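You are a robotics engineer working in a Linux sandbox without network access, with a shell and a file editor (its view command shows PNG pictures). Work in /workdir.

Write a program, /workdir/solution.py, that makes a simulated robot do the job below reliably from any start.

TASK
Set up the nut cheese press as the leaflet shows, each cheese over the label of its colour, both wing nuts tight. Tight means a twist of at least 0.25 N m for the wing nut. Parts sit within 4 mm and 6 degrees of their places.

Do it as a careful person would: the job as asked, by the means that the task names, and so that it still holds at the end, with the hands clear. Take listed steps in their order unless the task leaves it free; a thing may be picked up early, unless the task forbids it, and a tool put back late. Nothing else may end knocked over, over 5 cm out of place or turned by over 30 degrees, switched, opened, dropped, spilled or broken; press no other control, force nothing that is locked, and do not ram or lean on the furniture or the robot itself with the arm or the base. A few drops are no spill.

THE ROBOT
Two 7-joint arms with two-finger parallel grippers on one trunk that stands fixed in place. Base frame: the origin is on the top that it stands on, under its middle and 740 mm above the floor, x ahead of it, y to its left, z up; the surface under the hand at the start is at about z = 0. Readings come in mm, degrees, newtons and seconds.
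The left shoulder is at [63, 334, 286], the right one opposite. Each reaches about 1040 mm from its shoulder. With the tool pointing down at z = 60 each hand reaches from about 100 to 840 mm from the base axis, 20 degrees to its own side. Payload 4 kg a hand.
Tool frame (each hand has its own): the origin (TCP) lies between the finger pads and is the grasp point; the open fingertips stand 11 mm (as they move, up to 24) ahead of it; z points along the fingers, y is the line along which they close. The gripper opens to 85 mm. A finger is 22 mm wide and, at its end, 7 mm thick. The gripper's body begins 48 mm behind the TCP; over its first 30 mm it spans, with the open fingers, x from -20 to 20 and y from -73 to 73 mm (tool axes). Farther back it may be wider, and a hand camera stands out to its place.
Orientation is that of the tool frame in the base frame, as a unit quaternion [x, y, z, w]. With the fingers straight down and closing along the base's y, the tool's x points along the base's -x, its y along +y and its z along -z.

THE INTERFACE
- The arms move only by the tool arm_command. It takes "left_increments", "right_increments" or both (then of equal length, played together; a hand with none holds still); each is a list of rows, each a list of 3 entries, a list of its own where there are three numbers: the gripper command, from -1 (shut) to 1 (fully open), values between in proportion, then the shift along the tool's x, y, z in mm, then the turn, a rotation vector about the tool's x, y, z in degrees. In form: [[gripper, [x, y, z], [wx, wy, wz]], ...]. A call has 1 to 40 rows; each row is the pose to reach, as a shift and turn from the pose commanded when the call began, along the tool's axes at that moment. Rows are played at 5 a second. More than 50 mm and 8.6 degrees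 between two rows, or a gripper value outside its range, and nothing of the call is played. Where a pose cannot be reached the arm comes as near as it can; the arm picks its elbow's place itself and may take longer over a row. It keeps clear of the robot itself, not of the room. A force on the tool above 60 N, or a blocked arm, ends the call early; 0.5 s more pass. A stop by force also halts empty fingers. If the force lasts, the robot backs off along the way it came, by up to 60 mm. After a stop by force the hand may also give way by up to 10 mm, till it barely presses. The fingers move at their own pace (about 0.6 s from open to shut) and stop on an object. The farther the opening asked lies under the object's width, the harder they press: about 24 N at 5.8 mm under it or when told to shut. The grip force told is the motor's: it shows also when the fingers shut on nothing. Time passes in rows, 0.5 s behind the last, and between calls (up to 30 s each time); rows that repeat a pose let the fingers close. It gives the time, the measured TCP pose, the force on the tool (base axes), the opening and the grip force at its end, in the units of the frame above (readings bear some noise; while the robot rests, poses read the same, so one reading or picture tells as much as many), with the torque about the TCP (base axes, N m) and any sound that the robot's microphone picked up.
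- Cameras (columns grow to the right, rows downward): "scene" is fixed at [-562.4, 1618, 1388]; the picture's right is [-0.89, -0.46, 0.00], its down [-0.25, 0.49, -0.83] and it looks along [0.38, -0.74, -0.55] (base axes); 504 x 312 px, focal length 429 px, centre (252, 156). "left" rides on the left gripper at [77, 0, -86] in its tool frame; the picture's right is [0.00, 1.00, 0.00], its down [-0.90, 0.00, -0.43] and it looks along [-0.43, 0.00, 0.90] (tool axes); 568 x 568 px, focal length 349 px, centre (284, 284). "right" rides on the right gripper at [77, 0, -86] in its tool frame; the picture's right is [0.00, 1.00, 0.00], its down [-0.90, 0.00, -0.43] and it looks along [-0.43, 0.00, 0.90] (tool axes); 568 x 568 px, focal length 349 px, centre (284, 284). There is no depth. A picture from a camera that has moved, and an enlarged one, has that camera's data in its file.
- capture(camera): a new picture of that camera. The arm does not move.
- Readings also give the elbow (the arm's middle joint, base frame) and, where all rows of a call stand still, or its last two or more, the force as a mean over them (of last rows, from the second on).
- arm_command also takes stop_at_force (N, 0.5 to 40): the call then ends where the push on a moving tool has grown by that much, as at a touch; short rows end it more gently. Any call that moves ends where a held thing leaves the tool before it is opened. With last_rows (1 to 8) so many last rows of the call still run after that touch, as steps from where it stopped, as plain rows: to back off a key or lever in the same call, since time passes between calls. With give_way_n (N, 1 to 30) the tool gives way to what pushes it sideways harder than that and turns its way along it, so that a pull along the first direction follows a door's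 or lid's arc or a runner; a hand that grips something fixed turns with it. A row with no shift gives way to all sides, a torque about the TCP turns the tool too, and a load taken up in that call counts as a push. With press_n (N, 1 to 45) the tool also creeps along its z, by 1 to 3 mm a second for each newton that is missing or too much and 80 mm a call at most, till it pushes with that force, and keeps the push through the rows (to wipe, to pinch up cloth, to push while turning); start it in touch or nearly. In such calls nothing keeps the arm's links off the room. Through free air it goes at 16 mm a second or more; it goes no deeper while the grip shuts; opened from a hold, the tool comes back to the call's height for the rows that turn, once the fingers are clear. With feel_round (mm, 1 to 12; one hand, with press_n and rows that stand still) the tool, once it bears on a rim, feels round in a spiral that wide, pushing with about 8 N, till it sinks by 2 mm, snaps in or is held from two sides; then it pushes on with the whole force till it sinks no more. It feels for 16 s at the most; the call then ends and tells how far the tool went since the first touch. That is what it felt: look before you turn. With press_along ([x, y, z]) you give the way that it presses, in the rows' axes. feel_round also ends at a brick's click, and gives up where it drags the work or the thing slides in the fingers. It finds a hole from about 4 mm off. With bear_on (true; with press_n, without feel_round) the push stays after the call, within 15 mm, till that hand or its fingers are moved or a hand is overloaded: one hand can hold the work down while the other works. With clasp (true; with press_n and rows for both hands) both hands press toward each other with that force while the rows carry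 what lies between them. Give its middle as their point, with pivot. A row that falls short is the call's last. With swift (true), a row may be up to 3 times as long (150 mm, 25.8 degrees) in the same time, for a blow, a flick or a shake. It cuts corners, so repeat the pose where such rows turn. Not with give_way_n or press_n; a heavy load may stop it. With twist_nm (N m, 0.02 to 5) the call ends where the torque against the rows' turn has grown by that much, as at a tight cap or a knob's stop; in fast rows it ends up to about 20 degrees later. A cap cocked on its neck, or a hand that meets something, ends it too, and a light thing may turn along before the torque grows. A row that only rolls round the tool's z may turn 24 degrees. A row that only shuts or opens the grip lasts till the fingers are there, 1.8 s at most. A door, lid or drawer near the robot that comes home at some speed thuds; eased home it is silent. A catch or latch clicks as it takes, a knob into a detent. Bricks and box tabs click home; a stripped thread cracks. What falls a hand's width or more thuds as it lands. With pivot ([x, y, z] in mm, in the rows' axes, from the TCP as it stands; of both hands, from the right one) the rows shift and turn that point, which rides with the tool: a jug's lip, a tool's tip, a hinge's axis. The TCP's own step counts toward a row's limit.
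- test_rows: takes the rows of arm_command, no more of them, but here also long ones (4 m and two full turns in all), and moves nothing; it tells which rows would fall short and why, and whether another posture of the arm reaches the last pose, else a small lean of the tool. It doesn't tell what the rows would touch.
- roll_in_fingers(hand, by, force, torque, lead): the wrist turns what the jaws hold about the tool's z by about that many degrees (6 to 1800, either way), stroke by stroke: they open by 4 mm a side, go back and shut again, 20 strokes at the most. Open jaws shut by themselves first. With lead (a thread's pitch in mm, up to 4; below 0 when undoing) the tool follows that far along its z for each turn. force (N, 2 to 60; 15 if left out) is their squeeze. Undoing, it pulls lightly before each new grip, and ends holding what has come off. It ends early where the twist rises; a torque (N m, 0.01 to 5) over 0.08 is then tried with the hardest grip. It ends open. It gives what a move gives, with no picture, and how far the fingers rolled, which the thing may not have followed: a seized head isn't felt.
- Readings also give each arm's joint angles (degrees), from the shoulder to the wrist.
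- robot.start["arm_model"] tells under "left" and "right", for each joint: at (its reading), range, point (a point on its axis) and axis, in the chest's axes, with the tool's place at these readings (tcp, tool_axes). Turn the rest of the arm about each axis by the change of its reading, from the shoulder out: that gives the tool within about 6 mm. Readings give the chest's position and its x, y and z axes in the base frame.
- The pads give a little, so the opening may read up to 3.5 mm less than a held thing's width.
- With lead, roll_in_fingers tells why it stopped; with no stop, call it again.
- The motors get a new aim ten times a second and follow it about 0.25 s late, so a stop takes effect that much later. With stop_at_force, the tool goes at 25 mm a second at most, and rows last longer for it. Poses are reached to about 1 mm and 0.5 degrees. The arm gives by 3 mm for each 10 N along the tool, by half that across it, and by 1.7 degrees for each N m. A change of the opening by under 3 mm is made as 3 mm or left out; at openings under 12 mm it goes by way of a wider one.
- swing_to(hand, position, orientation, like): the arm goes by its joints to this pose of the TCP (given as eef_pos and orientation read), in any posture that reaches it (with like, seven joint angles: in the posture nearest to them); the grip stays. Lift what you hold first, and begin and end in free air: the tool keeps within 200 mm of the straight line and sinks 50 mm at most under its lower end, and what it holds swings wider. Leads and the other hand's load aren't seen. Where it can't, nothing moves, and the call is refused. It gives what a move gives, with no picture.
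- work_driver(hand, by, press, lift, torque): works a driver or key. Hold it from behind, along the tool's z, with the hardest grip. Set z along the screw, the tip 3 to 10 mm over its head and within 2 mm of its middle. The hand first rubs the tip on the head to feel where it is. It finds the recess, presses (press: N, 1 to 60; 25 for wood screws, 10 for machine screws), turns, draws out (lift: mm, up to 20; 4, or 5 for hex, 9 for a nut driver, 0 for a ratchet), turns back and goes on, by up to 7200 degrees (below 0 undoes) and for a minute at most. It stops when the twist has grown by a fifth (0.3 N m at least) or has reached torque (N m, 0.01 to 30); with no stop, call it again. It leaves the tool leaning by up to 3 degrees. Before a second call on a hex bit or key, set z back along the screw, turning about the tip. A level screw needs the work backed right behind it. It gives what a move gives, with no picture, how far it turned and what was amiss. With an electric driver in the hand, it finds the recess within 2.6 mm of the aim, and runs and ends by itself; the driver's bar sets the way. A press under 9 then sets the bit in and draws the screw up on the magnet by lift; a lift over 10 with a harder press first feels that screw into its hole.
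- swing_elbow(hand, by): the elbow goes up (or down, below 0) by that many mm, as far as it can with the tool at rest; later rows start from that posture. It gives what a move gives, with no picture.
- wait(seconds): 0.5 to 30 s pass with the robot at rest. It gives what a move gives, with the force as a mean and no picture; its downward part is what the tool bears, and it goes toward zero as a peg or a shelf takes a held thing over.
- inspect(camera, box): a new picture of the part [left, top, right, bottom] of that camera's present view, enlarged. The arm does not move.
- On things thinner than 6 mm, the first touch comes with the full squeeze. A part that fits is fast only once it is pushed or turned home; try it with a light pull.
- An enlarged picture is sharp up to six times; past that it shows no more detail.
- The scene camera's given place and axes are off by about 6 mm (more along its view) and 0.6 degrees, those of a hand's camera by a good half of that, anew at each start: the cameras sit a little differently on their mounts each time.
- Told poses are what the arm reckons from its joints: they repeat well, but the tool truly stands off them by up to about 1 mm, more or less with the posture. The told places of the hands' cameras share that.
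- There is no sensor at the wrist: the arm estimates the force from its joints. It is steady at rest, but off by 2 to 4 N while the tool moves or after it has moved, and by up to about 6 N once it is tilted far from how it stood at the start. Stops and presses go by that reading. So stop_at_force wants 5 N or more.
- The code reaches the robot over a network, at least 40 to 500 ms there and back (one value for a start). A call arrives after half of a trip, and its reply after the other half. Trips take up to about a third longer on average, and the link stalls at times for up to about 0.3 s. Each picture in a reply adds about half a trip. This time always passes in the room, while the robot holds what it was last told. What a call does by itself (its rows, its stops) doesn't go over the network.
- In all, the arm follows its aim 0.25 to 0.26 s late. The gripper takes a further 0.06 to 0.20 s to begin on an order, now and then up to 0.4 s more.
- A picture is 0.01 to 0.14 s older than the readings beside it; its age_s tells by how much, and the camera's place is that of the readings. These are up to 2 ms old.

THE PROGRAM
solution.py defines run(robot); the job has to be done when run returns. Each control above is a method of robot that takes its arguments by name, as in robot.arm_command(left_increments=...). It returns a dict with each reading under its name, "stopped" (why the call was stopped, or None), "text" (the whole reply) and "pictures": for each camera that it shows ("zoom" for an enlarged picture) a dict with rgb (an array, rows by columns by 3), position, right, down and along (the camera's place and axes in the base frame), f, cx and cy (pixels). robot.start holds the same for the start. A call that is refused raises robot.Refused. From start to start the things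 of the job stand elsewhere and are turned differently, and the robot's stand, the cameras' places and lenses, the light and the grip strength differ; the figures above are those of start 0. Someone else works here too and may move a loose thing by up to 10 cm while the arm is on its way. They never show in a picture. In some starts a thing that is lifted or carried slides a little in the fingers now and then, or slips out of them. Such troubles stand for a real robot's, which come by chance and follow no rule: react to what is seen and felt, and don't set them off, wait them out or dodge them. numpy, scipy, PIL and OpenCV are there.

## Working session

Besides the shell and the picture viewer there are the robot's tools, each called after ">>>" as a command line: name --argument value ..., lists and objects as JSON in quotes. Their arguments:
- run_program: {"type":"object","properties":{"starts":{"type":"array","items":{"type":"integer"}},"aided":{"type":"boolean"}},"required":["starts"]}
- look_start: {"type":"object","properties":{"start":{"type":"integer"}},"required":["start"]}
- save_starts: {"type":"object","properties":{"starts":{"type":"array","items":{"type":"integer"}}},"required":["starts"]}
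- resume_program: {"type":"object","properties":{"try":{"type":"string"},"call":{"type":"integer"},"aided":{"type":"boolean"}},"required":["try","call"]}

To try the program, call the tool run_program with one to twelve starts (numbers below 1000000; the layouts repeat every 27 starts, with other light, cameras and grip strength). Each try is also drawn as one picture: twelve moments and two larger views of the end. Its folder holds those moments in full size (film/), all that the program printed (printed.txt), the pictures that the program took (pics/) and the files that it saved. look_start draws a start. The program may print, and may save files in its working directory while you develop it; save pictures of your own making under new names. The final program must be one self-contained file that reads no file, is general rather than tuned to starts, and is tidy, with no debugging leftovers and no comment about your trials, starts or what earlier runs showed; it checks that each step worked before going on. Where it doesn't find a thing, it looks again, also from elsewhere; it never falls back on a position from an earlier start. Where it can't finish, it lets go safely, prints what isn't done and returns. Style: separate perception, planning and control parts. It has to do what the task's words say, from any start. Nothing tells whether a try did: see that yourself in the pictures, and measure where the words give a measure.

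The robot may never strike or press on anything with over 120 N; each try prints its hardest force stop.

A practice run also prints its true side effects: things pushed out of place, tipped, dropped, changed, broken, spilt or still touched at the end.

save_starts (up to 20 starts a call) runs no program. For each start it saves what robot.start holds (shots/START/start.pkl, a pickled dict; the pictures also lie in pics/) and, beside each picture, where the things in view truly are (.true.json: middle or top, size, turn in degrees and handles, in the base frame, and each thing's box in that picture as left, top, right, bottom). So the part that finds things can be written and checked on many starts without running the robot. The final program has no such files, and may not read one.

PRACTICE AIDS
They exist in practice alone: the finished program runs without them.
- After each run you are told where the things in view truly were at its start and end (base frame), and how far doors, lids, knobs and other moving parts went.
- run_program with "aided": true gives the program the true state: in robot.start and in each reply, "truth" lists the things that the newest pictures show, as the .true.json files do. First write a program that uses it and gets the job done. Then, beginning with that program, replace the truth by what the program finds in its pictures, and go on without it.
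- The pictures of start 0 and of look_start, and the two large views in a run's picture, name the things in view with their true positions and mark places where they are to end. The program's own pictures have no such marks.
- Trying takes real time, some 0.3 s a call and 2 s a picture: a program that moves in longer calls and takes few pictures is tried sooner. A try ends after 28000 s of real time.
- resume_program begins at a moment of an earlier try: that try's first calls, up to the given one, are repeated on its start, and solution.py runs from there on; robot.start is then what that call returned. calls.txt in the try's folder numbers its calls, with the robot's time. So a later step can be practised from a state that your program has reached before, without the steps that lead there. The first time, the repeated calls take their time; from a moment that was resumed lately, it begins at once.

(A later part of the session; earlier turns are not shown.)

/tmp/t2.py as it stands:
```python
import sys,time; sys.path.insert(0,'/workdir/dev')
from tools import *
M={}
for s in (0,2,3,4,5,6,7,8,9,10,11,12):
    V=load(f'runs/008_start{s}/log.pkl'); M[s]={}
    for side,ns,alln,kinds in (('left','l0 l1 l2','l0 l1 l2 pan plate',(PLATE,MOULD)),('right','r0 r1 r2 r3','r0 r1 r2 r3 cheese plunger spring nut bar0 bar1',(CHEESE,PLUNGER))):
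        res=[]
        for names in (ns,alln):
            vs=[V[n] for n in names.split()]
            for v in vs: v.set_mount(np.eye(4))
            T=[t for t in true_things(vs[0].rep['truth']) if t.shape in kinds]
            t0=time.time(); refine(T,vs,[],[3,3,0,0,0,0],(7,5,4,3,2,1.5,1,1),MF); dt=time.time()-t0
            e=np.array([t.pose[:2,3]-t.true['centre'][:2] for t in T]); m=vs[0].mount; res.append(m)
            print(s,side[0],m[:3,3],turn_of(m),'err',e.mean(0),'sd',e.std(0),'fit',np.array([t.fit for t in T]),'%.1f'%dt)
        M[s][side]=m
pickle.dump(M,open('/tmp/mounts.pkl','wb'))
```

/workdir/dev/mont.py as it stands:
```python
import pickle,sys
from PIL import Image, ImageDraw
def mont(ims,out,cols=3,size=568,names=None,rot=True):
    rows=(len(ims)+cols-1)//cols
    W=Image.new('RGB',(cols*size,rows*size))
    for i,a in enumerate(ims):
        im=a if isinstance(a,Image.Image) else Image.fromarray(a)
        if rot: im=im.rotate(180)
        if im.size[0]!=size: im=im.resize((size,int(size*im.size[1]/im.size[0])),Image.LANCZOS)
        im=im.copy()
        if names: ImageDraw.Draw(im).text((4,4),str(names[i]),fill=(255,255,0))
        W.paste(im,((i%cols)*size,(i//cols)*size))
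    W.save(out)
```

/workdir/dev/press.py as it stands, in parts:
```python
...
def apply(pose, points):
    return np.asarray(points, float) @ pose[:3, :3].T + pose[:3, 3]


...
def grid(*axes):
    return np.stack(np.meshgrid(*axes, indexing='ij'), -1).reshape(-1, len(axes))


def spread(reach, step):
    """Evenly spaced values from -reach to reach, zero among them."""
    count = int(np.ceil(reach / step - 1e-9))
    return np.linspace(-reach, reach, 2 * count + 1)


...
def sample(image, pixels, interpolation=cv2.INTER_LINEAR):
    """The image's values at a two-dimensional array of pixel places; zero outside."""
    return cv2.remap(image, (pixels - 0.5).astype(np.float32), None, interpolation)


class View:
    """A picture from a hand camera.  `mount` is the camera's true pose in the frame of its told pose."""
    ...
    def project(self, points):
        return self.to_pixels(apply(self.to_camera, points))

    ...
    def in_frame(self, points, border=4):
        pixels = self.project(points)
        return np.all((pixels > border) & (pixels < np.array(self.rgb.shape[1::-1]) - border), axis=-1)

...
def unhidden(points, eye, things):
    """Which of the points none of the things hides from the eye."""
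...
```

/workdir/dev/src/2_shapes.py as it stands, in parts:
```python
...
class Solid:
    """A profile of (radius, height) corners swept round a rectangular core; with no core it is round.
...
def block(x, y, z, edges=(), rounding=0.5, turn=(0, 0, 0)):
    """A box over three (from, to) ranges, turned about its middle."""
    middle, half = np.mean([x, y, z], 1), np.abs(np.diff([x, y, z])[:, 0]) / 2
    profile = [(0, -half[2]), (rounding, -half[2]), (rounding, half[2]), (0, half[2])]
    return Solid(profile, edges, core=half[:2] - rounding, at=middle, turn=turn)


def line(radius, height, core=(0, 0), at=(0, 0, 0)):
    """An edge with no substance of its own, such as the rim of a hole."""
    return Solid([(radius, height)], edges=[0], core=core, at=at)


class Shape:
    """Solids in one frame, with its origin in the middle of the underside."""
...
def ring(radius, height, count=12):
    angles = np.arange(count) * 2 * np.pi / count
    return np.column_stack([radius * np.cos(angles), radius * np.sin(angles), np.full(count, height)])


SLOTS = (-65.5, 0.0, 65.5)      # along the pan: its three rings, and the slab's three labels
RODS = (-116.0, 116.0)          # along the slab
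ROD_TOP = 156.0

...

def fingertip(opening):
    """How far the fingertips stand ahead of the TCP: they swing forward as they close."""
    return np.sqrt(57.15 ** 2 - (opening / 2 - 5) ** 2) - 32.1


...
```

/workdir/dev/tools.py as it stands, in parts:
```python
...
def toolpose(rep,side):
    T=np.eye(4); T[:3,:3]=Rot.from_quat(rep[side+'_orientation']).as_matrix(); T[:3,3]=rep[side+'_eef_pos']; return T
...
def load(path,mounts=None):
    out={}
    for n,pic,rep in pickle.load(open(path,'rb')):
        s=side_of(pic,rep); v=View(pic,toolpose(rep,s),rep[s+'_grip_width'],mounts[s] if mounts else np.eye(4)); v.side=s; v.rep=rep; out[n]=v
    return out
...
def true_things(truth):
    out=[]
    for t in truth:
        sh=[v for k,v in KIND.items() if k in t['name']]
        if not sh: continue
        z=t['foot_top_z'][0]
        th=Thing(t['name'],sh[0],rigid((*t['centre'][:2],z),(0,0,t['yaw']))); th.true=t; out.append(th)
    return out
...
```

View /tmp/a.png

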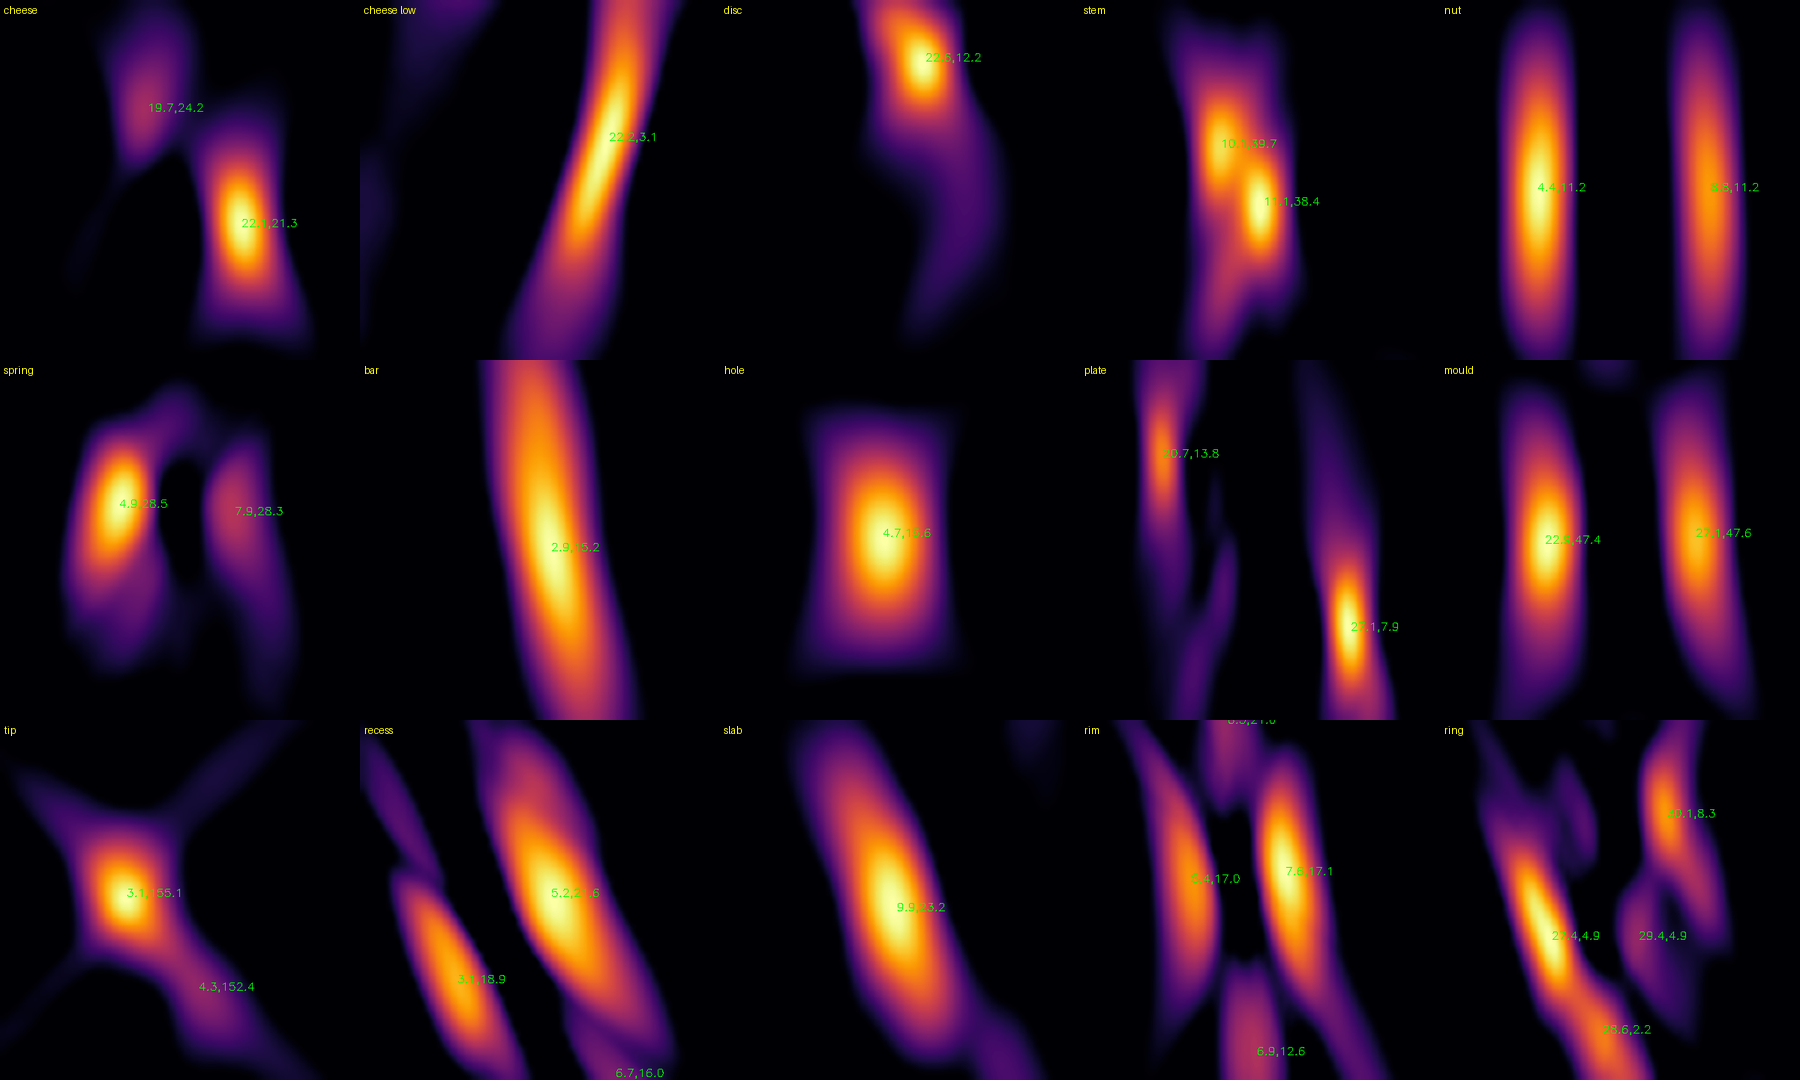

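```bash
cd /workdir && python3 - <<'EOF'
p='dev/src/2_shapes.py'; s=open(p).read()
a=s.index('ROD_TOP = 156.0'); b=s.index('def fingertip')
s=s[:a]+'''ROD_TOP = 155.5

SLAB = Shape(
    [Solid([(0, 0), (10, 0), (10, 23.2), (4, 23.2), (4, 19), (0, 19)], edges=[1, 2], core=(120, 42)),
     line(0.5, 22, core=(104.5, 39.5)), line(0.5, 19.1, core=(102.5, 37.5))]
    + [Solid([(0, 19), (7, 19), (7, 26.5), (4, 26.5), (4, 154), (3, ROD_TOP), (0, ROD_TOP)],
             edges=[2, 5], walls=[3], at=(x, 0, 0)) for x in RODS],
    'grey', grid(spread(90, 30), spread(30, 30), [19]), symmetry=180)
PAN = Shape(
    [Solid([(0, 0), (6, 0), (7.7, 17.1), (5.4, 17.1), (4, 4), (0, 4)], edges=[2, 3], core=(95, 30))]
    + [Solid([(27.3, 4), (30.3, 4), (30.3, 7.6), (27.3, 7.6)], edges=[2, 3], at=(x, 0, 0)) for x in SLOTS],
    'grey', grid(spread(80, 20), spread(20, 20), [4]), symmetry=180)
PLATE = Shape(
    [Solid([(0, 0), (27, 0), (27, 8), (22.3, 8), (22.3, 12), (20.7, 14), (0, 14)], edges=[1, 2, 3, 4, 5])],
    'blue', np.vstack([ring(19, 14), ring(25, 8)]))
MOULD = Shape(
    [Solid([(23, 0), (27, 0), (27, 47.5), (23, 47.5)], edges=[1, 2, 3], walls=[1])],
    'grey', ring(25, 47.5))
CHEESE = Shape(
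    [Solid([(0, 0), (19.6, 0), (22.1, 2.8), (22.1, 21.3), (19.6, 24), (0, 24)], edges=[2, 3, 4], walls=[2])],
    'cheese', np.vstack([ring(8, 24), ring(16, 24)]))
PLUNGER = Shape(
    [Solid([(0, 0), (21.5, 0), (22.5, 1.2), (22.5, 12.2), (11, 13), (11, 38.6), (10, 39.8), (0, 39.8)],
           edges=[2, 3, 4, 5], walls=[2, 4])],
    'wood', np.vstack([ring(6, 40), ring(18, 13)]))
BAR = Shape(
    [Solid([(0, 0), (3, 0), (3, 15.4), (0, 15.4)], edges=[1, 2], core=(126, 13))]
    + [line(4.7, 15.7, at=(x, 0, 0)) for x in RODS],
    'wood', grid(spread(105, 15), spread(10, 10), [16]), symmetry=180)
SPRING = Shape(
    [Solid([(4.9, 1), (8, 1), (8, 28.4), (4.9, 28.4)], edges=[1, 2, 3], walls=[1])],
    'red', ring(6.5, 28.4))
NUT = Shape(
    [Solid([(4.4, 0), (8.8, 0), (8.8, 11.3), (4.4, 11.3)], edges=[1, 2, 3])]
    + [block((7 * side, 21 * side), (-2, 2), (10.5, 17.5), edges=[1, 2], turn=(0, -48 * side, 0))
       for side in (-1, 1)],
    'grey', ring(6.6, 11.3), symmetry=180)


'''+s[b:]
open(p,'w').write(s)
EOF
python3 /tmp/t2.py >/dev/null; cat > /tmp/t4.py <<'EOF'
import sys,time; sys.path.insert(0,'/workdir/dev')
from tools import *
import collections
M=pickle.load(open('/tmp/mounts.pkl','rb')); COL=collections.defaultdict(list)
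def chroma(rgb):
    l=np.log(rgb+6); return np.stack([l[...,0]-l[...,1],l[...,1]-l[...,2]],-1)
def use(v,T):
    c=chroma(v.rgb[:330:4,::4]); b=v.rgb[:330:4,::4]; ok=(b.min(2)>35)&(b.max(2)<245); g=np.median(c[ok],0); COL['grey'].append(g)
    for t in T:
        P=apply(t.pose,t.shape.paint); key=t.name
        sets=[(key,P)]
        if t.shape is SLAB and getattr(v,'n','')=='label':
            sg=1 if t.pose[0,1]<0 else -1
            sets+=[('label%d'%k,apply(t.pose,grid(sg*x+spread(18,3),[52*sg],[9,11,13,15]))) for k,x in enumerate(SLOTS)]
        for key,P in sets:
            ok=v.in_frame(P)&unhidden(P,v.eye,[v.hand]+[o for o in T if o is not t])
            if ok.mean()>.7: COL[key].append(np.median(chroma(sample(v.rgb,v.project(P[ok])[None])[0]),0)-g)
for s in M:
    for n,v in load(f'runs/008_start{s}/log.pkl',M[s]).items(): v.n=n; use(v,true_things(v.rep['truth']))
import json
for s in range(40):
    st=pickle.load(open(f'shots/{s}/start.pkl','rb'))
    for side in ('left','right'):
        use(View(st['pictures'][side],toolpose(st,side),85,np.eye(4)),[t for t in true_things(json.load(open(f'shots/{s}/pics/000_{side}.true.json'))['things']) if t.shape is not SPRING])
for k,c in COL.items():
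    c=np.array(c); h=np.degrees(np.arctan2(c[:,1],c[:,0])); print('%-20s'%k,len(c),'rg',np.percentile(c[:,0],[1,10,50,90,99]),'gb',np.percentile(c[:,1],[1,10,50,90,99]),'hue',np.percentile(h,[1,50,99]).round())
EOF
time python3 /tmp/t4.py
```

```text
grey                 320 rg [0.03 0.05 0.09 0.15 0.19] gb [0.03 0.06 0.12 0.17 0.2 ] hue [24. 51. 70.]
press slab           113 rg [-0.04 -0.03 -0.02  0.    0.04] gb [-0.08 -0.07 -0.04 -0.01  0.07] hue [-150. -112.   87.]
press plunger        432 rg [0.16 0.18 0.22 0.28 0.31] gb [0.21 0.26 0.33 0.42 0.45] hue [48. 55. 61.]
drain plate          269 rg [-0.44 -0.41 -0.3   0.01  0.06] gb [-0.4  -0.38 -0.31  0.02  0.06] hue [-143. -134.   95.]
cheese mould         218 rg [-0.12 -0.11 -0.03  0.02  0.05] gb [-0.1  -0.08 -0.    0.04  0.09] hue [-179. -128.  178.]
herb nut cheese      119 rg [-0.17 -0.15 -0.13 -0.12  0.02] gb [0.   0.41 0.46 0.54 0.57] hue [ 56. 107. 113.]
press spring         99 rg [0.   0.04 0.76 0.9  1.04] gb [-0.03 -0.01  0.05  0.1   0.13] hue [-46.   4.  81.]
label0               12 rg [-0.15 -0.13 -0.12 -0.1  -0.08] gb [0.38 0.39 0.44 0.49 0.5 ] hue [101. 105. 108.]
label1               12 rg [-0.02  0.04  0.05  0.06  0.06] gb [0.11 0.15 0.18 0.19 0.22] hue [72. 74. 99.]
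label2               12 rg [0.39 0.41 0.48 0.5  0.52] gb [0.35 0.37 0.45 0.51 0.59] hue [39. 42. 56.]
drip pan             64 rg [-0.11 -0.07 -0.    0.01  0.02] gb [-0.12 -0.05 -0.    0.02  0.04] hue [-179. -101.  134.]
paprika nut cheese   105 rg [0.32 0.39 0.44 0.54 0.58] gb [0.46 0.52 0.6  0.69 0.74] hue [48. 54. 59.]
plain nut cheese     94 rg [-0.07 -0.    0.01  0.03  0.04] gb [0.06 0.09 0.13 0.18 0.21] hue [ 76.  83. 136.]
press bar            107 rg [0.21 0.23 0.26 0.3  0.31] gb [0.3  0.33 0.37 0.44 0.49] hue [51. 56. 61.]
real	0m9.768s
user	0m9.640s
sys	0m0.256s
```

```bash
cd /workdir; ls; ls dev dev/src; cat dev/src/1_geometry.py; cat dev/src/2_shapes.py
```

```text
dev
pics
runs
shots
solution.py
start0
dev:
base.py
meas.py
meas2.py
meas3.py
mont.py
press.py
profile_map.py
src
survey.py
tools.py

dev/src:
1_geometry.py
2_shapes.py
3_perception.py
"""Set up the nut cheese press.

The parts go on in the leaflet's order: drip pan, drain plates, moulds, cheeses (each over its label),
plungers, bar, springs and wing nuts.  The program has five sections:

  shapes      the geometry of the parts and of the hand
  perception  finds the parts by fitting their edges to the hand cameras' pictures
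  planning    chooses grasps and paths on a height map of what has been found
  control     moves the arms, with guarded approaches
  job         the steps of the leaflet, each checked before the next begins

Lengths are in mm, angles in degrees, poses are 4 x 4 matrices in the base frame.
"""
import functools
import itertools

import cv2
import numpy as np
from scipy.optimize import least_squares, linear_sum_assignment
from scipy.spatial.transform import Rotation

UP = np.array([0.0, 0.0, 1.0])


def rigid(position=(0, 0, 0), turn=(0, 0, 0)):
    """The pose with this position and rotation vector."""
    pose = np.eye(4)
    pose[:3, :3] = cv2.Rodrigues(np.radians(np.asarray(turn, float)))[0]
    pose[:3, 3] = position
    return pose


def inverse(pose):
    return np.linalg.inv(pose)


def apply(pose, points):
    return np.asarray(points, float) @ pose[:3, :3].T + pose[:3, 3]


def turn_of(pose):
    return Rotation.from_matrix(pose[:3, :3]).as_rotvec(degrees=True)


def shifted(pose, by):
    return rigid(by) @ pose


def nudged(pose, by, turn, about=(0, 0, 0)):
    """The pose shifted, and turned in the base frame about one of its own points."""
    pivot = apply(pose, about)
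    return rigid(pivot + by, turn) @ rigid(-pivot) @ pose


def bearing(vector):
    return np.degrees(np.arctan2(vector[1], vector[0]))


def wrapped(angle, period=360):
    return (angle + period / 2) % period - period / 2


def lean_of(pose):
    """The angle between the pose's z axis and the vertical."""
    return np.degrees(np.arccos(np.clip(pose[2, 2], -1, 1)))


def unit(vectors):
    return vectors / (np.linalg.norm(vectors, axis=-1, keepdims=True) + 1e-12)


def grid(*axes):
    return np.stack(np.meshgrid(*axes, indexing='ij'), -1).reshape(-1, len(axes))


def spread(reach, step):
    """Evenly spaced values from -reach to reach, zero among them."""
    count = int(np.ceil(reach / step - 1e-9))
    return np.linspace(-reach, reach, 2 * count + 1)


# ======================================================================================== shapes

class Solid:
    """A profile of (radius, height) corners swept round a rectangular core; with no core it is round.

    `edges` picks the corners that show as edges in a picture, `walls` the upright sides that show
    as outlines of a round solid.
    """
    CELL = 0.25

    def __init__(self, profile, edges=(), walls=(), core=(0, 0), at=(0, 0, 0), turn=(0, 0, 0)):
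        self.profile = np.array(profile, float)
        self.edges, self.walls, self.core = edges, walls, np.array(core, float)
        self.pose = rigid(at, turn)
        self.to_local = inverse(self.pose)
        self.low = self.profile.min(0) - 1
        cells = np.round((self.profile - self.low) / self.CELL).astype(np.int32)
        section = np.zeros(cells.max(0)[::-1] + 5, np.uint8)
        cv2.fillPoly(section, [cells], 1)
        section[:, :5] = section[:, 4:5] * (self.profile[:, 0].min() == 0)
        self.section = cv2.erode(section, np.ones((3, 3), np.uint8)) > 0

    def contains(self, points):
        local = apply(self.to_local, points)
        beyond = np.maximum(np.abs(local[:, :2]) - self.core, 0)
        rows, columns = self.section.shape
        column = np.clip((np.hypot(*beyond.T) - self.low[0]) / self.CELL + 0.5, 0, columns - 1)
        row = np.clip((local[:, 2] - self.low[1]) / self.CELL + 0.5, 0, rows - 1)
        return self.section[row.astype(int), column.astype(int)]

    def loop(self, radius, height, step):
        """Points and tangents of the closed line through one corner of the profile."""
        points, tangents = [], []
        arcs = int(np.ceil(radius * np.pi / 2 / step))
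        for quarter, signs in enumerate([(1, 1), (-1, 1), (-1, -1), (1, -1)]):
            corner = self.core * signs
            for angle in (quarter + (np.arange(arcs) + 0.5) / max(arcs, 1)) * np.pi / 2:
                points.append(corner + radius * np.array([np.cos(angle), np.sin(angle)]))
                tangents.append((-np.sin(angle), np.cos(angle)))
            out = np.array([(0, 1), (-1, 0), (0, -1), (1, 0)][quarter])
            along, length = np.array([-out[1], out[0]]), 2 * self.core[quarter % 2]
            count = int(np.ceil(length / step))
            for k in range(count):
                points.append(corner + radius * out + along * length * (k + 0.5) / count)
                tangents.append(along)
        if not points:
            return np.zeros((0, 3)), np.zeros((0, 3))
        points = np.column_stack([points, np.full(len(points), height)])
        return apply(self.pose, points), np.array(tangents) @ self.pose[:3, :2].T

    def creases(self):
        for radius, height in self.profile[list(self.edges)]:
            yield self.loop(radius, height, np.clip(0.14 * (radius + self.core.max()), 1.2, 5))

    def outlines(self, eye):
        """Points and tangents of the lines where the round walls turn away from the eye."""
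        x, y, _ = apply(self.to_local, eye)
        for wall in self.walls:
            (radius, bottom), (_, top) = self.profile[wall:wall + 2]
            if np.hypot(x, y) < 1.5 * radius:
                continue
            count = int(np.clip(abs(top - bottom) / 2.5, 2, 20))
            heights = bottom + (top - bottom) * (np.arange(count) + 0.5) / count
            for side in (-1, 1):
                angle = np.arctan2(y, x) + side * np.arccos(radius / np.hypot(x, y))
                line = grid([radius * np.cos(angle)], [radius * np.sin(angle)], heights)
                yield apply(self.pose, line), np.tile(self.pose[:3, 2], (count, 1))

    def skin(self, step):
        """Points all over the surface."""
        points = []
        for a, b in zip(self.profile, np.roll(self.profile, -1, 0)):
            for corner in np.linspace(a, b, int(np.linalg.norm(b - a) / step) + 2)[:-1]:
                points.append(self.loop(*corner, step)[0])
        if self.profile[:, 0].min() == 0:
            heights = self.profile[self.profile[:, 0] == 0, 1]
            points.append(apply(self.pose, grid(*(spread(half, step) for half in self.core), heights)))
        return np.vstack(points)


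def block(x, y, z, edges=(), rounding=0.5, turn=(0, 0, 0)):
    """A box over three (from, to) ranges, turned about its middle."""
    middle, half = np.mean([x, y, z], 1), np.abs(np.diff([x, y, z])[:, 0]) / 2
    profile = [(0, -half[2]), (rounding, -half[2]), (rounding, half[2]), (0, half[2])]
    return Solid(profile, edges, core=half[:2] - rounding, at=middle, turn=turn)


def line(radius, height, core=(0, 0), at=(0, 0, 0)):
    """An edge with no substance of its own, such as the rim of a hole."""
    return Solid([(radius, height)], edges=[0], core=core, at=at)


class Shape:
    """Solids in one frame, with its origin in the middle of the underside."""

    def __init__(self, solids, colour=None, paint=None, symmetry=0):
        self.solids, self.colour, self.paint, self.symmetry = solids, colour, paint, symmetry
        self.skin = np.vstack([solid.skin(4.0) for solid in solids])
        self.low, self.high = self.skin.min(0) - 0.5, self.skin.max(0) + 0.5
        self.height = self.skin[:, 2].max()
        self.middle = np.array([0, 0, self.height / 2])
        self.radius = np.hypot(*self.skin[:, :2].T).max()
        self.creases = [crease for solid in solids for crease in solid.creases()]

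    def contains(self, points):
        inside = np.all((points > self.low) & (points < self.high), axis=1)
        near = points[inside]
        inside[inside] = np.any([solid.contains(near) for solid in self.solids], axis=0)
        return inside

    def edges(self, eye):
        lines = self.creases + [outline for solid in self.solids for outline in solid.outlines(eye)]
        return np.vstack([points for points, _ in lines]), np.vstack([tangents for _, tangents in lines])


def ring(radius, height, count=12):
    angles = np.arange(count) * 2 * np.pi / count
    return np.column_stack([radius * np.cos(angles), radius * np.sin(angles), np.full(count, height)])


SLOTS = (-65.5, 0.0, 65.5)      # along the pan: its three rings, and the slab's three labels
RODS = (-116.0, 116.0)          # along the slab
ROD_TOP = 155.5

SLAB = Shape(
    [Solid([(0, 0), (10, 0), (10, 23.2), (4, 23.2), (4, 19), (0, 19)], edges=[1, 2], core=(120, 42)),
     line(0.5, 22, core=(104.5, 39.5)), line(0.5, 19.1, core=(102.5, 37.5))]
    + [Solid([(0, 19), (7, 19), (7, 26.5), (4, 26.5), (4, 154), (3, ROD_TOP), (0, ROD_TOP)],
             edges=[2, 5], walls=[3], at=(x, 0, 0)) for x in RODS],
    'grey', grid(spread(90, 30), spread(30, 30), [19]), symmetry=180)
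PAN = Shape(
    [Solid([(0, 0), (6, 0), (7.7, 17.1), (5.4, 17.1), (4, 4), (0, 4)], edges=[2, 3], core=(95, 30))]
    + [Solid([(27.3, 4), (30.3, 4), (30.3, 7.6), (27.3, 7.6)], edges=[2, 3], at=(x, 0, 0)) for x in SLOTS],
    'grey', grid(spread(80, 20), spread(20, 20), [4]), symmetry=180)
PLATE = Shape(
    [Solid([(0, 0), (27, 0), (27, 8), (22.3, 8), (22.3, 12), (20.7, 14), (0, 14)], edges=[1, 2, 3, 4, 5])],
    'blue', np.vstack([ring(19, 14), ring(25, 8)]))
MOULD = Shape(
    [Solid([(23, 0), (27, 0), (27, 47.5), (23, 47.5)], edges=[1, 2, 3], walls=[1])],
    'grey', ring(25, 47.5))
CHEESE = Shape(
    [Solid([(0, 0), (19.6, 0), (22.1, 2.8), (22.1, 21.3), (19.6, 24), (0, 24)], edges=[2, 3, 4], walls=[2])],
    'cheese', np.vstack([ring(8, 24), ring(16, 24)]))
PLUNGER = Shape(
    [Solid([(0, 0), (21.5, 0), (22.5, 1.2), (22.5, 12.2), (11, 13), (11, 38.6), (10, 39.8), (0, 39.8)],
           edges=[2, 3, 4, 5], walls=[2, 4])],
    'wood', np.vstack([ring(6, 40), ring(18, 13)]))
BAR = Shape(
    [Solid([(0, 0), (3, 0), (3, 15.4), (0, 15.4)], edges=[1, 2], core=(126, 13))]
    + [line(4.7, 15.7, at=(x, 0, 0)) for x in RODS],
    'wood', grid(spread(105, 15), spread(10, 10), [16]), symmetry=180)
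SPRING = Shape(
    [Solid([(4.9, 1), (8, 1), (8, 28.4), (4.9, 28.4)], edges=[1, 2, 3], walls=[1])],
    'red', ring(6.5, 28.4))
NUT = Shape(
    [Solid([(4.4, 0), (8.8, 0), (8.8, 11.3), (4.4, 11.3)], edges=[1, 2, 3])]
    + [block((7 * side, 21 * side), (-2, 2), (10.5, 17.5), edges=[1, 2], turn=(0, -48 * side, 0))
       for side in (-1, 1)],
    'grey', ring(6.6, 11.3), symmetry=180)


def fingertip(opening):
    """How far the fingertips stand ahead of the TCP: they swing forward as they close."""
    return np.sqrt(57.15 ** 2 - (opening / 2 - 5) ** 2) - 32.1


@functools.lru_cache(maxsize=None)
def hand_shape(opening):
    """The gripper with its wrist and camera, in the tool frame."""
    half, tip = opening / 2, fingertip(opening)
    solids = [block((-20, 20), (-42, 42), (-90, -55), rounding=5),
              Solid([(0, -260), (46, -260), (46, -140), (38, -135), (38, -78), (0, -78)]),
              block((30, 62), (-13, 13), (-135, -105)), block((62, 100), (-14, 14), (-120, -80)),
              block((-58, -32), (-20, 20), (-125, -85)), block((40, 85), (-45, 45), (-175, -140))]
    for side in (-1, 1):
        def limb(width, inner, outer, back, front):
            return block((-width / 2, width / 2), (side * inner, side * outer), (back, front))

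        def link(width, thickness, a, b):
            (y, z), (dy, dz) = np.add(a, b) / 2, np.subtract(b, a)
            length = np.hypot(dy, dz) / 2 + thickness / 3
            return block((-width / 2, width / 2), (side * y - thickness / 2, side * y + thickness / 2),
                         (z - length, z + length), turn=(-side * bearing((dz, dy)), 0, 0))

        solids += [limb(22, half, half + 7.5, tip - 38, tip), limb(15, half + 6, half + 13, tip - 40, tip - 7),
                   limb(27, half + 3, half + 30, tip - 56, tip - 39),
                   link(39, 13, (13, -77), (half + 8, tip - 45)),
                   link(27, 13, (half + 25, tip - 51), (55 + half / 6, 2 * tip - 109))]
    return Shape(solids)
```

```bash
cd /workdir; cat dev/src/3_perception.py; cat dev/tools.py; cat /tmp/t2.py
```

```text
# ==================================================================================== perception

class Thing:
    """A shape at a pose.  `fit` tells how much of its outline the last picture bore out."""

    def __init__(self, name, shape, pose):
        self.name, self.shape, self.pose = name, shape, pose
        self.fit = 0.0

    @property
    def middle(self):
        return apply(self.pose, self.shape.middle)

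    def contains(self, points):
        return self.shape.contains(apply(inverse(self.pose), points))


def sample(image, pixels, interpolation=cv2.INTER_LINEAR):
    """The image's values at a two-dimensional array of pixel places; zero outside."""
    return cv2.remap(image, (pixels - 0.5).astype(np.float32), None, interpolation)


class View:
    """A picture from a hand camera.  `mount` is the camera's true pose in the frame of its told pose."""

    def __init__(self, picture, tool, opening, mount):
        self.rgb = picture['rgb'].astype(np.float32)
        self.focal, self.centre = picture['f'], np.array([picture['cx'], picture['cy']])
        self.told = np.eye(4)
        axes = np.column_stack([picture['right'], picture['down'], picture['along']])
        self.told[:3, :3], self.told[:3, 3] = Rotation.from_matrix(axes).as_matrix(), picture['position']
        self.hand = Thing('hand', hand_shape(round(opening)), tool)
        self.set_mount(mount)
        smooth = cv2.GaussianBlur(self.rgb, (0, 0), 0.7)
        self.slopes = [cv2.Sobel(smooth, -1, dx, 1 - dx, scale=1 / 8) for dx in (1, 0)]
        self.grain = (1.2 + 0.012 * cv2.GaussianBlur(self.rgb.mean(2), (0, 0), 3)) ** 2

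    def set_mount(self, mount):
        self.mount, self.camera = mount, self.told @ mount
        self.to_camera, self.eye = inverse(self.camera), self.camera[:3, 3]

    def to_pixels(self, local):
        return self.centre + self.focal * local[..., :2] / np.maximum(local[..., 2:], 1)

    def project(self, points):
        return self.to_pixels(apply(self.to_camera, points))

    def normals(self, points, tangents):
        along = unit(self.project(points + 0.1 * tangents) - self.project(points))
        return np.column_stack([-along[:, 1], along[:, 0]])

    def in_frame(self, points, border=4):
        pixels = self.project(points)
        return np.all((pixels > border) & (pixels < np.array(self.rgb.shape[1::-1]) - border), axis=-1)

    def pixel_size(self, point):
        return np.linalg.norm(point - self.eye) / self.focal

    def directions(self):
        """For each pixel the edge's normal at twice its angle, of length 1 on a clear edge and 0 on none."""
        gx, gy = self.slopes
        xx, xy, yy = (cv2.GaussianBlur((a * b).mean(2), (0, 0), 0.6) for a, b in ((gx, gx), (gx, gy), (gy, gy)))
        return np.dstack([xx - yy, 2 * xy]) / (xx + yy + 4 * self.grain)[..., None]

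    def nearest_edges(self, pixels, normals, window):
        """Along each normal: the distance to the likeliest edge, and how clear that edge is (0 to 1)."""
        steps = spread(np.ceil(2 * window + 1), 0.5)
        places = pixels[:, None] + steps[:, None] * normals[:, None]
        gx, gy = (sample(slope, places, cv2.INTER_CUBIC) for slope in self.slopes)
        nx, ny = normals.T[..., None, None]
        across, along = ((gx * nx + gy * ny) ** 2).mean(2), ((gx * ny - gy * nx) ** 2).mean(2)
        clarity = np.maximum(across - 2 * along, 0) / (across + along + sample(self.grain, places) + 1e-3)
        strength = np.sqrt(across)
        peak = (strength >= np.roll(strength, 1, 1)) & (strength > np.roll(strength, -1, 1))
        peak[:, [0, -1]] = False
        best = np.argmax(peak * clarity * np.sqrt(strength) * np.exp(-0.5 * (steps / window) ** 2), axis=1)
        rows, best = np.arange(len(pixels)), np.clip(best, 1, len(steps) - 2)
        before, top, after = (strength[rows, best + k] for k in (-1, 0, 1))
        fraction = np.clip(0.5 * (after - before) / np.maximum(2 * top - before - after, 1e-6), -0.5, 0.5)
        return steps[best] + 0.5 * fraction, (peak * clarity)[rows, best]


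RAY_STEPS = np.concatenate([[0.9, 1.6, 2.5, 3.6], np.arange(5, 60, 2.0), np.arange(60, 260, 3.5)])


def unhidden(points, eye, things):
    """Which of the points none of the things hides from the eye."""
    free = np.ones(len(points), bool)
    distance = np.linalg.norm(eye - points, axis=1)
    steps = np.minimum(RAY_STEPS, distance[:, None] - 45)
    rays = points[:, None] + steps[..., None] * unit(eye - points)[:, None]
    low, high = rays.min((0, 1), initial=np.inf), rays.max((0, 1), initial=-np.inf)
    for thing in things:
        corners = apply(thing.pose, grid(*zip(thing.shape.low, thing.shape.high)))
        if np.all(corners.max(0) > low) and np.all(corners.min(0) < high):
            free[free] = ~thing.contains(rays[free].reshape(-1, 3)).reshape(-1, len(RAY_STEPS)).any(1)
    return free


def visible_edges(thing, view, others):
    """The points and tangents of the thing's edges that the view should show, in the thing's frame."""
    points, tangents = thing.shape.edges(apply(inverse(thing.pose), view.eye))
    world = apply(thing.pose, points)
    seen = view.in_frame(world)
    seen[seen] = unhidden(world[seen], view.eye, [thing, view.hand, *others])
    return points[seen], tangents[seen]


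def edge_gaps(thing, view, points, tangents, window):
    """For each edge point: its gap to the picture's edge, that edge's clarity, and how the gap answers
    to a shift and turn of the thing and to a shift and turn of the camera."""
    world = apply(thing.pose, points)
    pixels, normals = view.project(world), view.normals(world, tangents @ thing.pose[:3, :3].T)
    gap, clarity = view.nearest_edges(pixels, normals, window)
    shift = np.column_stack([((view.project(world + 0.1 * axis) - pixels) * normals).sum(1) / 0.1
                             for axis in np.eye(3)])
    axes = view.camera[:3, :3]
    of_thing = np.hstack([shift, np.radians(np.cross(world - thing.middle, shift))])
    of_camera = -np.hstack([shift @ axes, np.radians(np.cross(world - view.eye, shift)) @ axes])
    return gap, clarity, of_thing, of_camera


def refine(things, views, others, freedom, windows=(3, 2, 1.2, 1), mount_freedom=(0,) * 6):
    """Move the things till their edges lie on those in the pictures, and set their fits.

    `freedom` is how far a pose may be off: three shifts and three turns in the base frame.
    With `mount_freedom` the camera's seat on the hand is corrected too.
    """
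    scale = np.concatenate([np.broadcast_to(freedom, (len(things), 6)).ravel(), mount_freedom])
    poses, mounts = [thing.pose for thing in things], [view.mount for view in views]
    sights = [(k, view, *visible_edges(thing, view, [other for other in (*things, *others) if other is not thing]))
              for k, thing in enumerate(things) for view in views]
    sights = [sight for sight in sights if len(sight[2]) > 8]
    for thing in things:
        thing.fit = 0.0
    if not sights:
        return
    owner = np.concatenate([np.full(len(points), k) for k, _, points, _ in sights])
    share = np.concatenate([np.full(len(points), min(1, 60 / len(points))) for _, _, points, _ in sights])
    state = np.zeros(len(scale))
    for window in windows:
        found = [edge_gaps(things[k], view, points, tangents, window) for k, view, points, tangents in sights]
        gap, clarity, of_thing, of_camera = map(np.concatenate, zip(*found))
        slope = np.hstack([of_thing * (owner == k)[:, None] for k in range(len(things))] + [of_camera]) * scale
        step = np.zeros(len(scale))
        for _ in range(4):
            weight = share * clarity / (1 + ((gap - slope @ step) / (0.6 * window)) ** 2)
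            normal = slope.T @ (slope * weight[:, None]) + np.eye(len(scale))
            step = np.linalg.solve(normal, slope.T @ (weight * gap) - state)
        state += step
        *moves, seat = (state * scale).reshape(-1, 2, 3)
        for thing, pose, move in zip(things, poses, moves):
            thing.pose = nudged(pose, *move, thing.shape.middle)
        for view, mount in zip(views, mounts):
            view.set_mount(mount @ rigid(*seat))
    agreement = clarity * np.exp(-0.5 * ((gap - slope @ step) / 1.2) ** 2)
    for k in np.unique(owner):
        things[k].fit = float(agreement[owner == k].mean())
import glob, pickle, sys, numpy as np, cv2, os
from scipy.spatial.transform import Rotation as Rot
sys.path.insert(0,'/workdir/dev')
src=''.join(open(f).read() for f in sorted(glob.glob('/workdir/dev/src/[0-9]*.py')))
open('/workdir/dev/press.py','w').write(src)
from press import *
import press
from mont import mont
np.set_printoptions(precision=2,suppress=True,linewidth=200)
def toolpose(rep,side):
    T=np.eye(4); T[:3,:3]=Rot.from_quat(rep[side+'_orientation']).as_matrix(); T[:3,3]=rep[side+'_eef_pos']; return T
def side_of(pic,rep): return min(('left','right'),key=lambda s:np.linalg.norm(np.array(rep[s+'_eef_pos'])-pic['position']))
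def load(path,mounts=None):
    out={}
    for n,pic,rep in pickle.load(open(path,'rb')):
        s=side_of(pic,rep); v=View(pic,toolpose(rep,s),rep[s+'_grip_width'],mounts[s] if mounts else np.eye(4)); v.side=s; v.rep=rep; out[n]=v
    return out
def draw(view,things,others=(),scale=2,crop=None,hand=False,size=None):
    im=view.rgb.astype(np.uint8); o=np.zeros(2)
    if crop is not None:
        u=view.project(np.asarray(crop[0],float)); h=int(crop[1]/view.pixel_size(crop[0])*view.focal/view.focal); o=np.round(u-h); 
        im=cv2.getRectSubPix(im,(2*h,2*h),tuple((o+h-.5).tolist())); scale=(size or 600)/(2*h)
    im=cv2.resize(im,None,fx=scale,fy=scale,interpolation=cv2.INTER_CUBIC)
    for t in things:
        P,_=visible_edges(t,view,[x for x in list(things)+list(others) if x is not t])
        for u in (view.project(apply(t.pose,P))-o)*scale-.5: cv2.circle(im,tuple(np.round(u*16).astype(int).tolist()),16,(0,255,0) if t.shape.colour!='cheese' else (255,0,255),-1,cv2.LINE_AA,4)
    if hand:
        for s in view.hand.shape.solids:
            L=apply(view.to_camera,apply(view.hand.pose,s.skin(4))); L=L[L[:,2]>20]
            if len(L)>2: cv2.polylines(im,[cv2.convexHull(((view.to_pixels(L)-o)*scale).astype(np.int32))],True,(255,255,0),1)
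    return im
M15={'left':rigid([-0.51,-1.15,0.4],[0.04,-0.32,0.1]),'right':rigid([-0.52,-0.31,5.18],[-0.06,0.23,-0.11])}
KIND={'slab':SLAB,'pan':PAN,'plate':PLATE,'mould':MOULD,'nut cheese':CHEESE,'plunger':PLUNGER,'bar':BAR,'spring':SPRING}
def true_things(truth):
    out=[]
    for t in truth:
        sh=[v for k,v in KIND.items() if k in t['name']]
        if not sh: continue
        z=t['foot_top_z'][0]
        th=Thing(t['name'],sh[0],rigid((*t['centre'][:2],z),(0,0,t['yaw']))); th.true=t; out.append(th)
    return out
MF=(1.5,1.5,4,.3,.3,.3)
import sys,time; sys.path.insert(0,'/workdir/dev')
from tools import *
M={}
for s in (0,2,3,4,5,6,7,8,9,10,11,12):
    V=load(f'runs/008_start{s}/log.pkl'); M[s]={}
    for side,ns,alln,kinds in (('left','l0 l1 l2','l0 l1 l2 pan plate',(PLATE,MOULD)),('right','r0 r1 r2 r3','r0 r1 r2 r3 cheese plunger spring nut bar0 bar1',(CHEESE,PLUNGER))):
        res=[]
        for names in (ns,alln):
            vs=[V[n] for n in names.split()]
            for v in vs: v.set_mount(np.eye(4))
            T=[t for t in true_things(vs[0].rep['truth']) if t.shape in kinds]
            t0=time.time(); refine(T,vs,[],[3,3,0,0,0,0],(7,5,4,3,2,1.5,1,1),MF); dt=time.time()-t0
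            e=np.array([t.pose[:2,3]-t.true['centre'][:2] for t in T]); m=vs[0].mount; res.append(m)
            print(s,side[0],m[:3,3],turn_of(m),'err',e.mean(0),'sd',e.std(0),'fit',np.array([t.fit for t in T]),'%.1f'%dt)
        M[s][side]=m
pickle.dump(M,open('/tmp/mounts.pkl','wb'))
```

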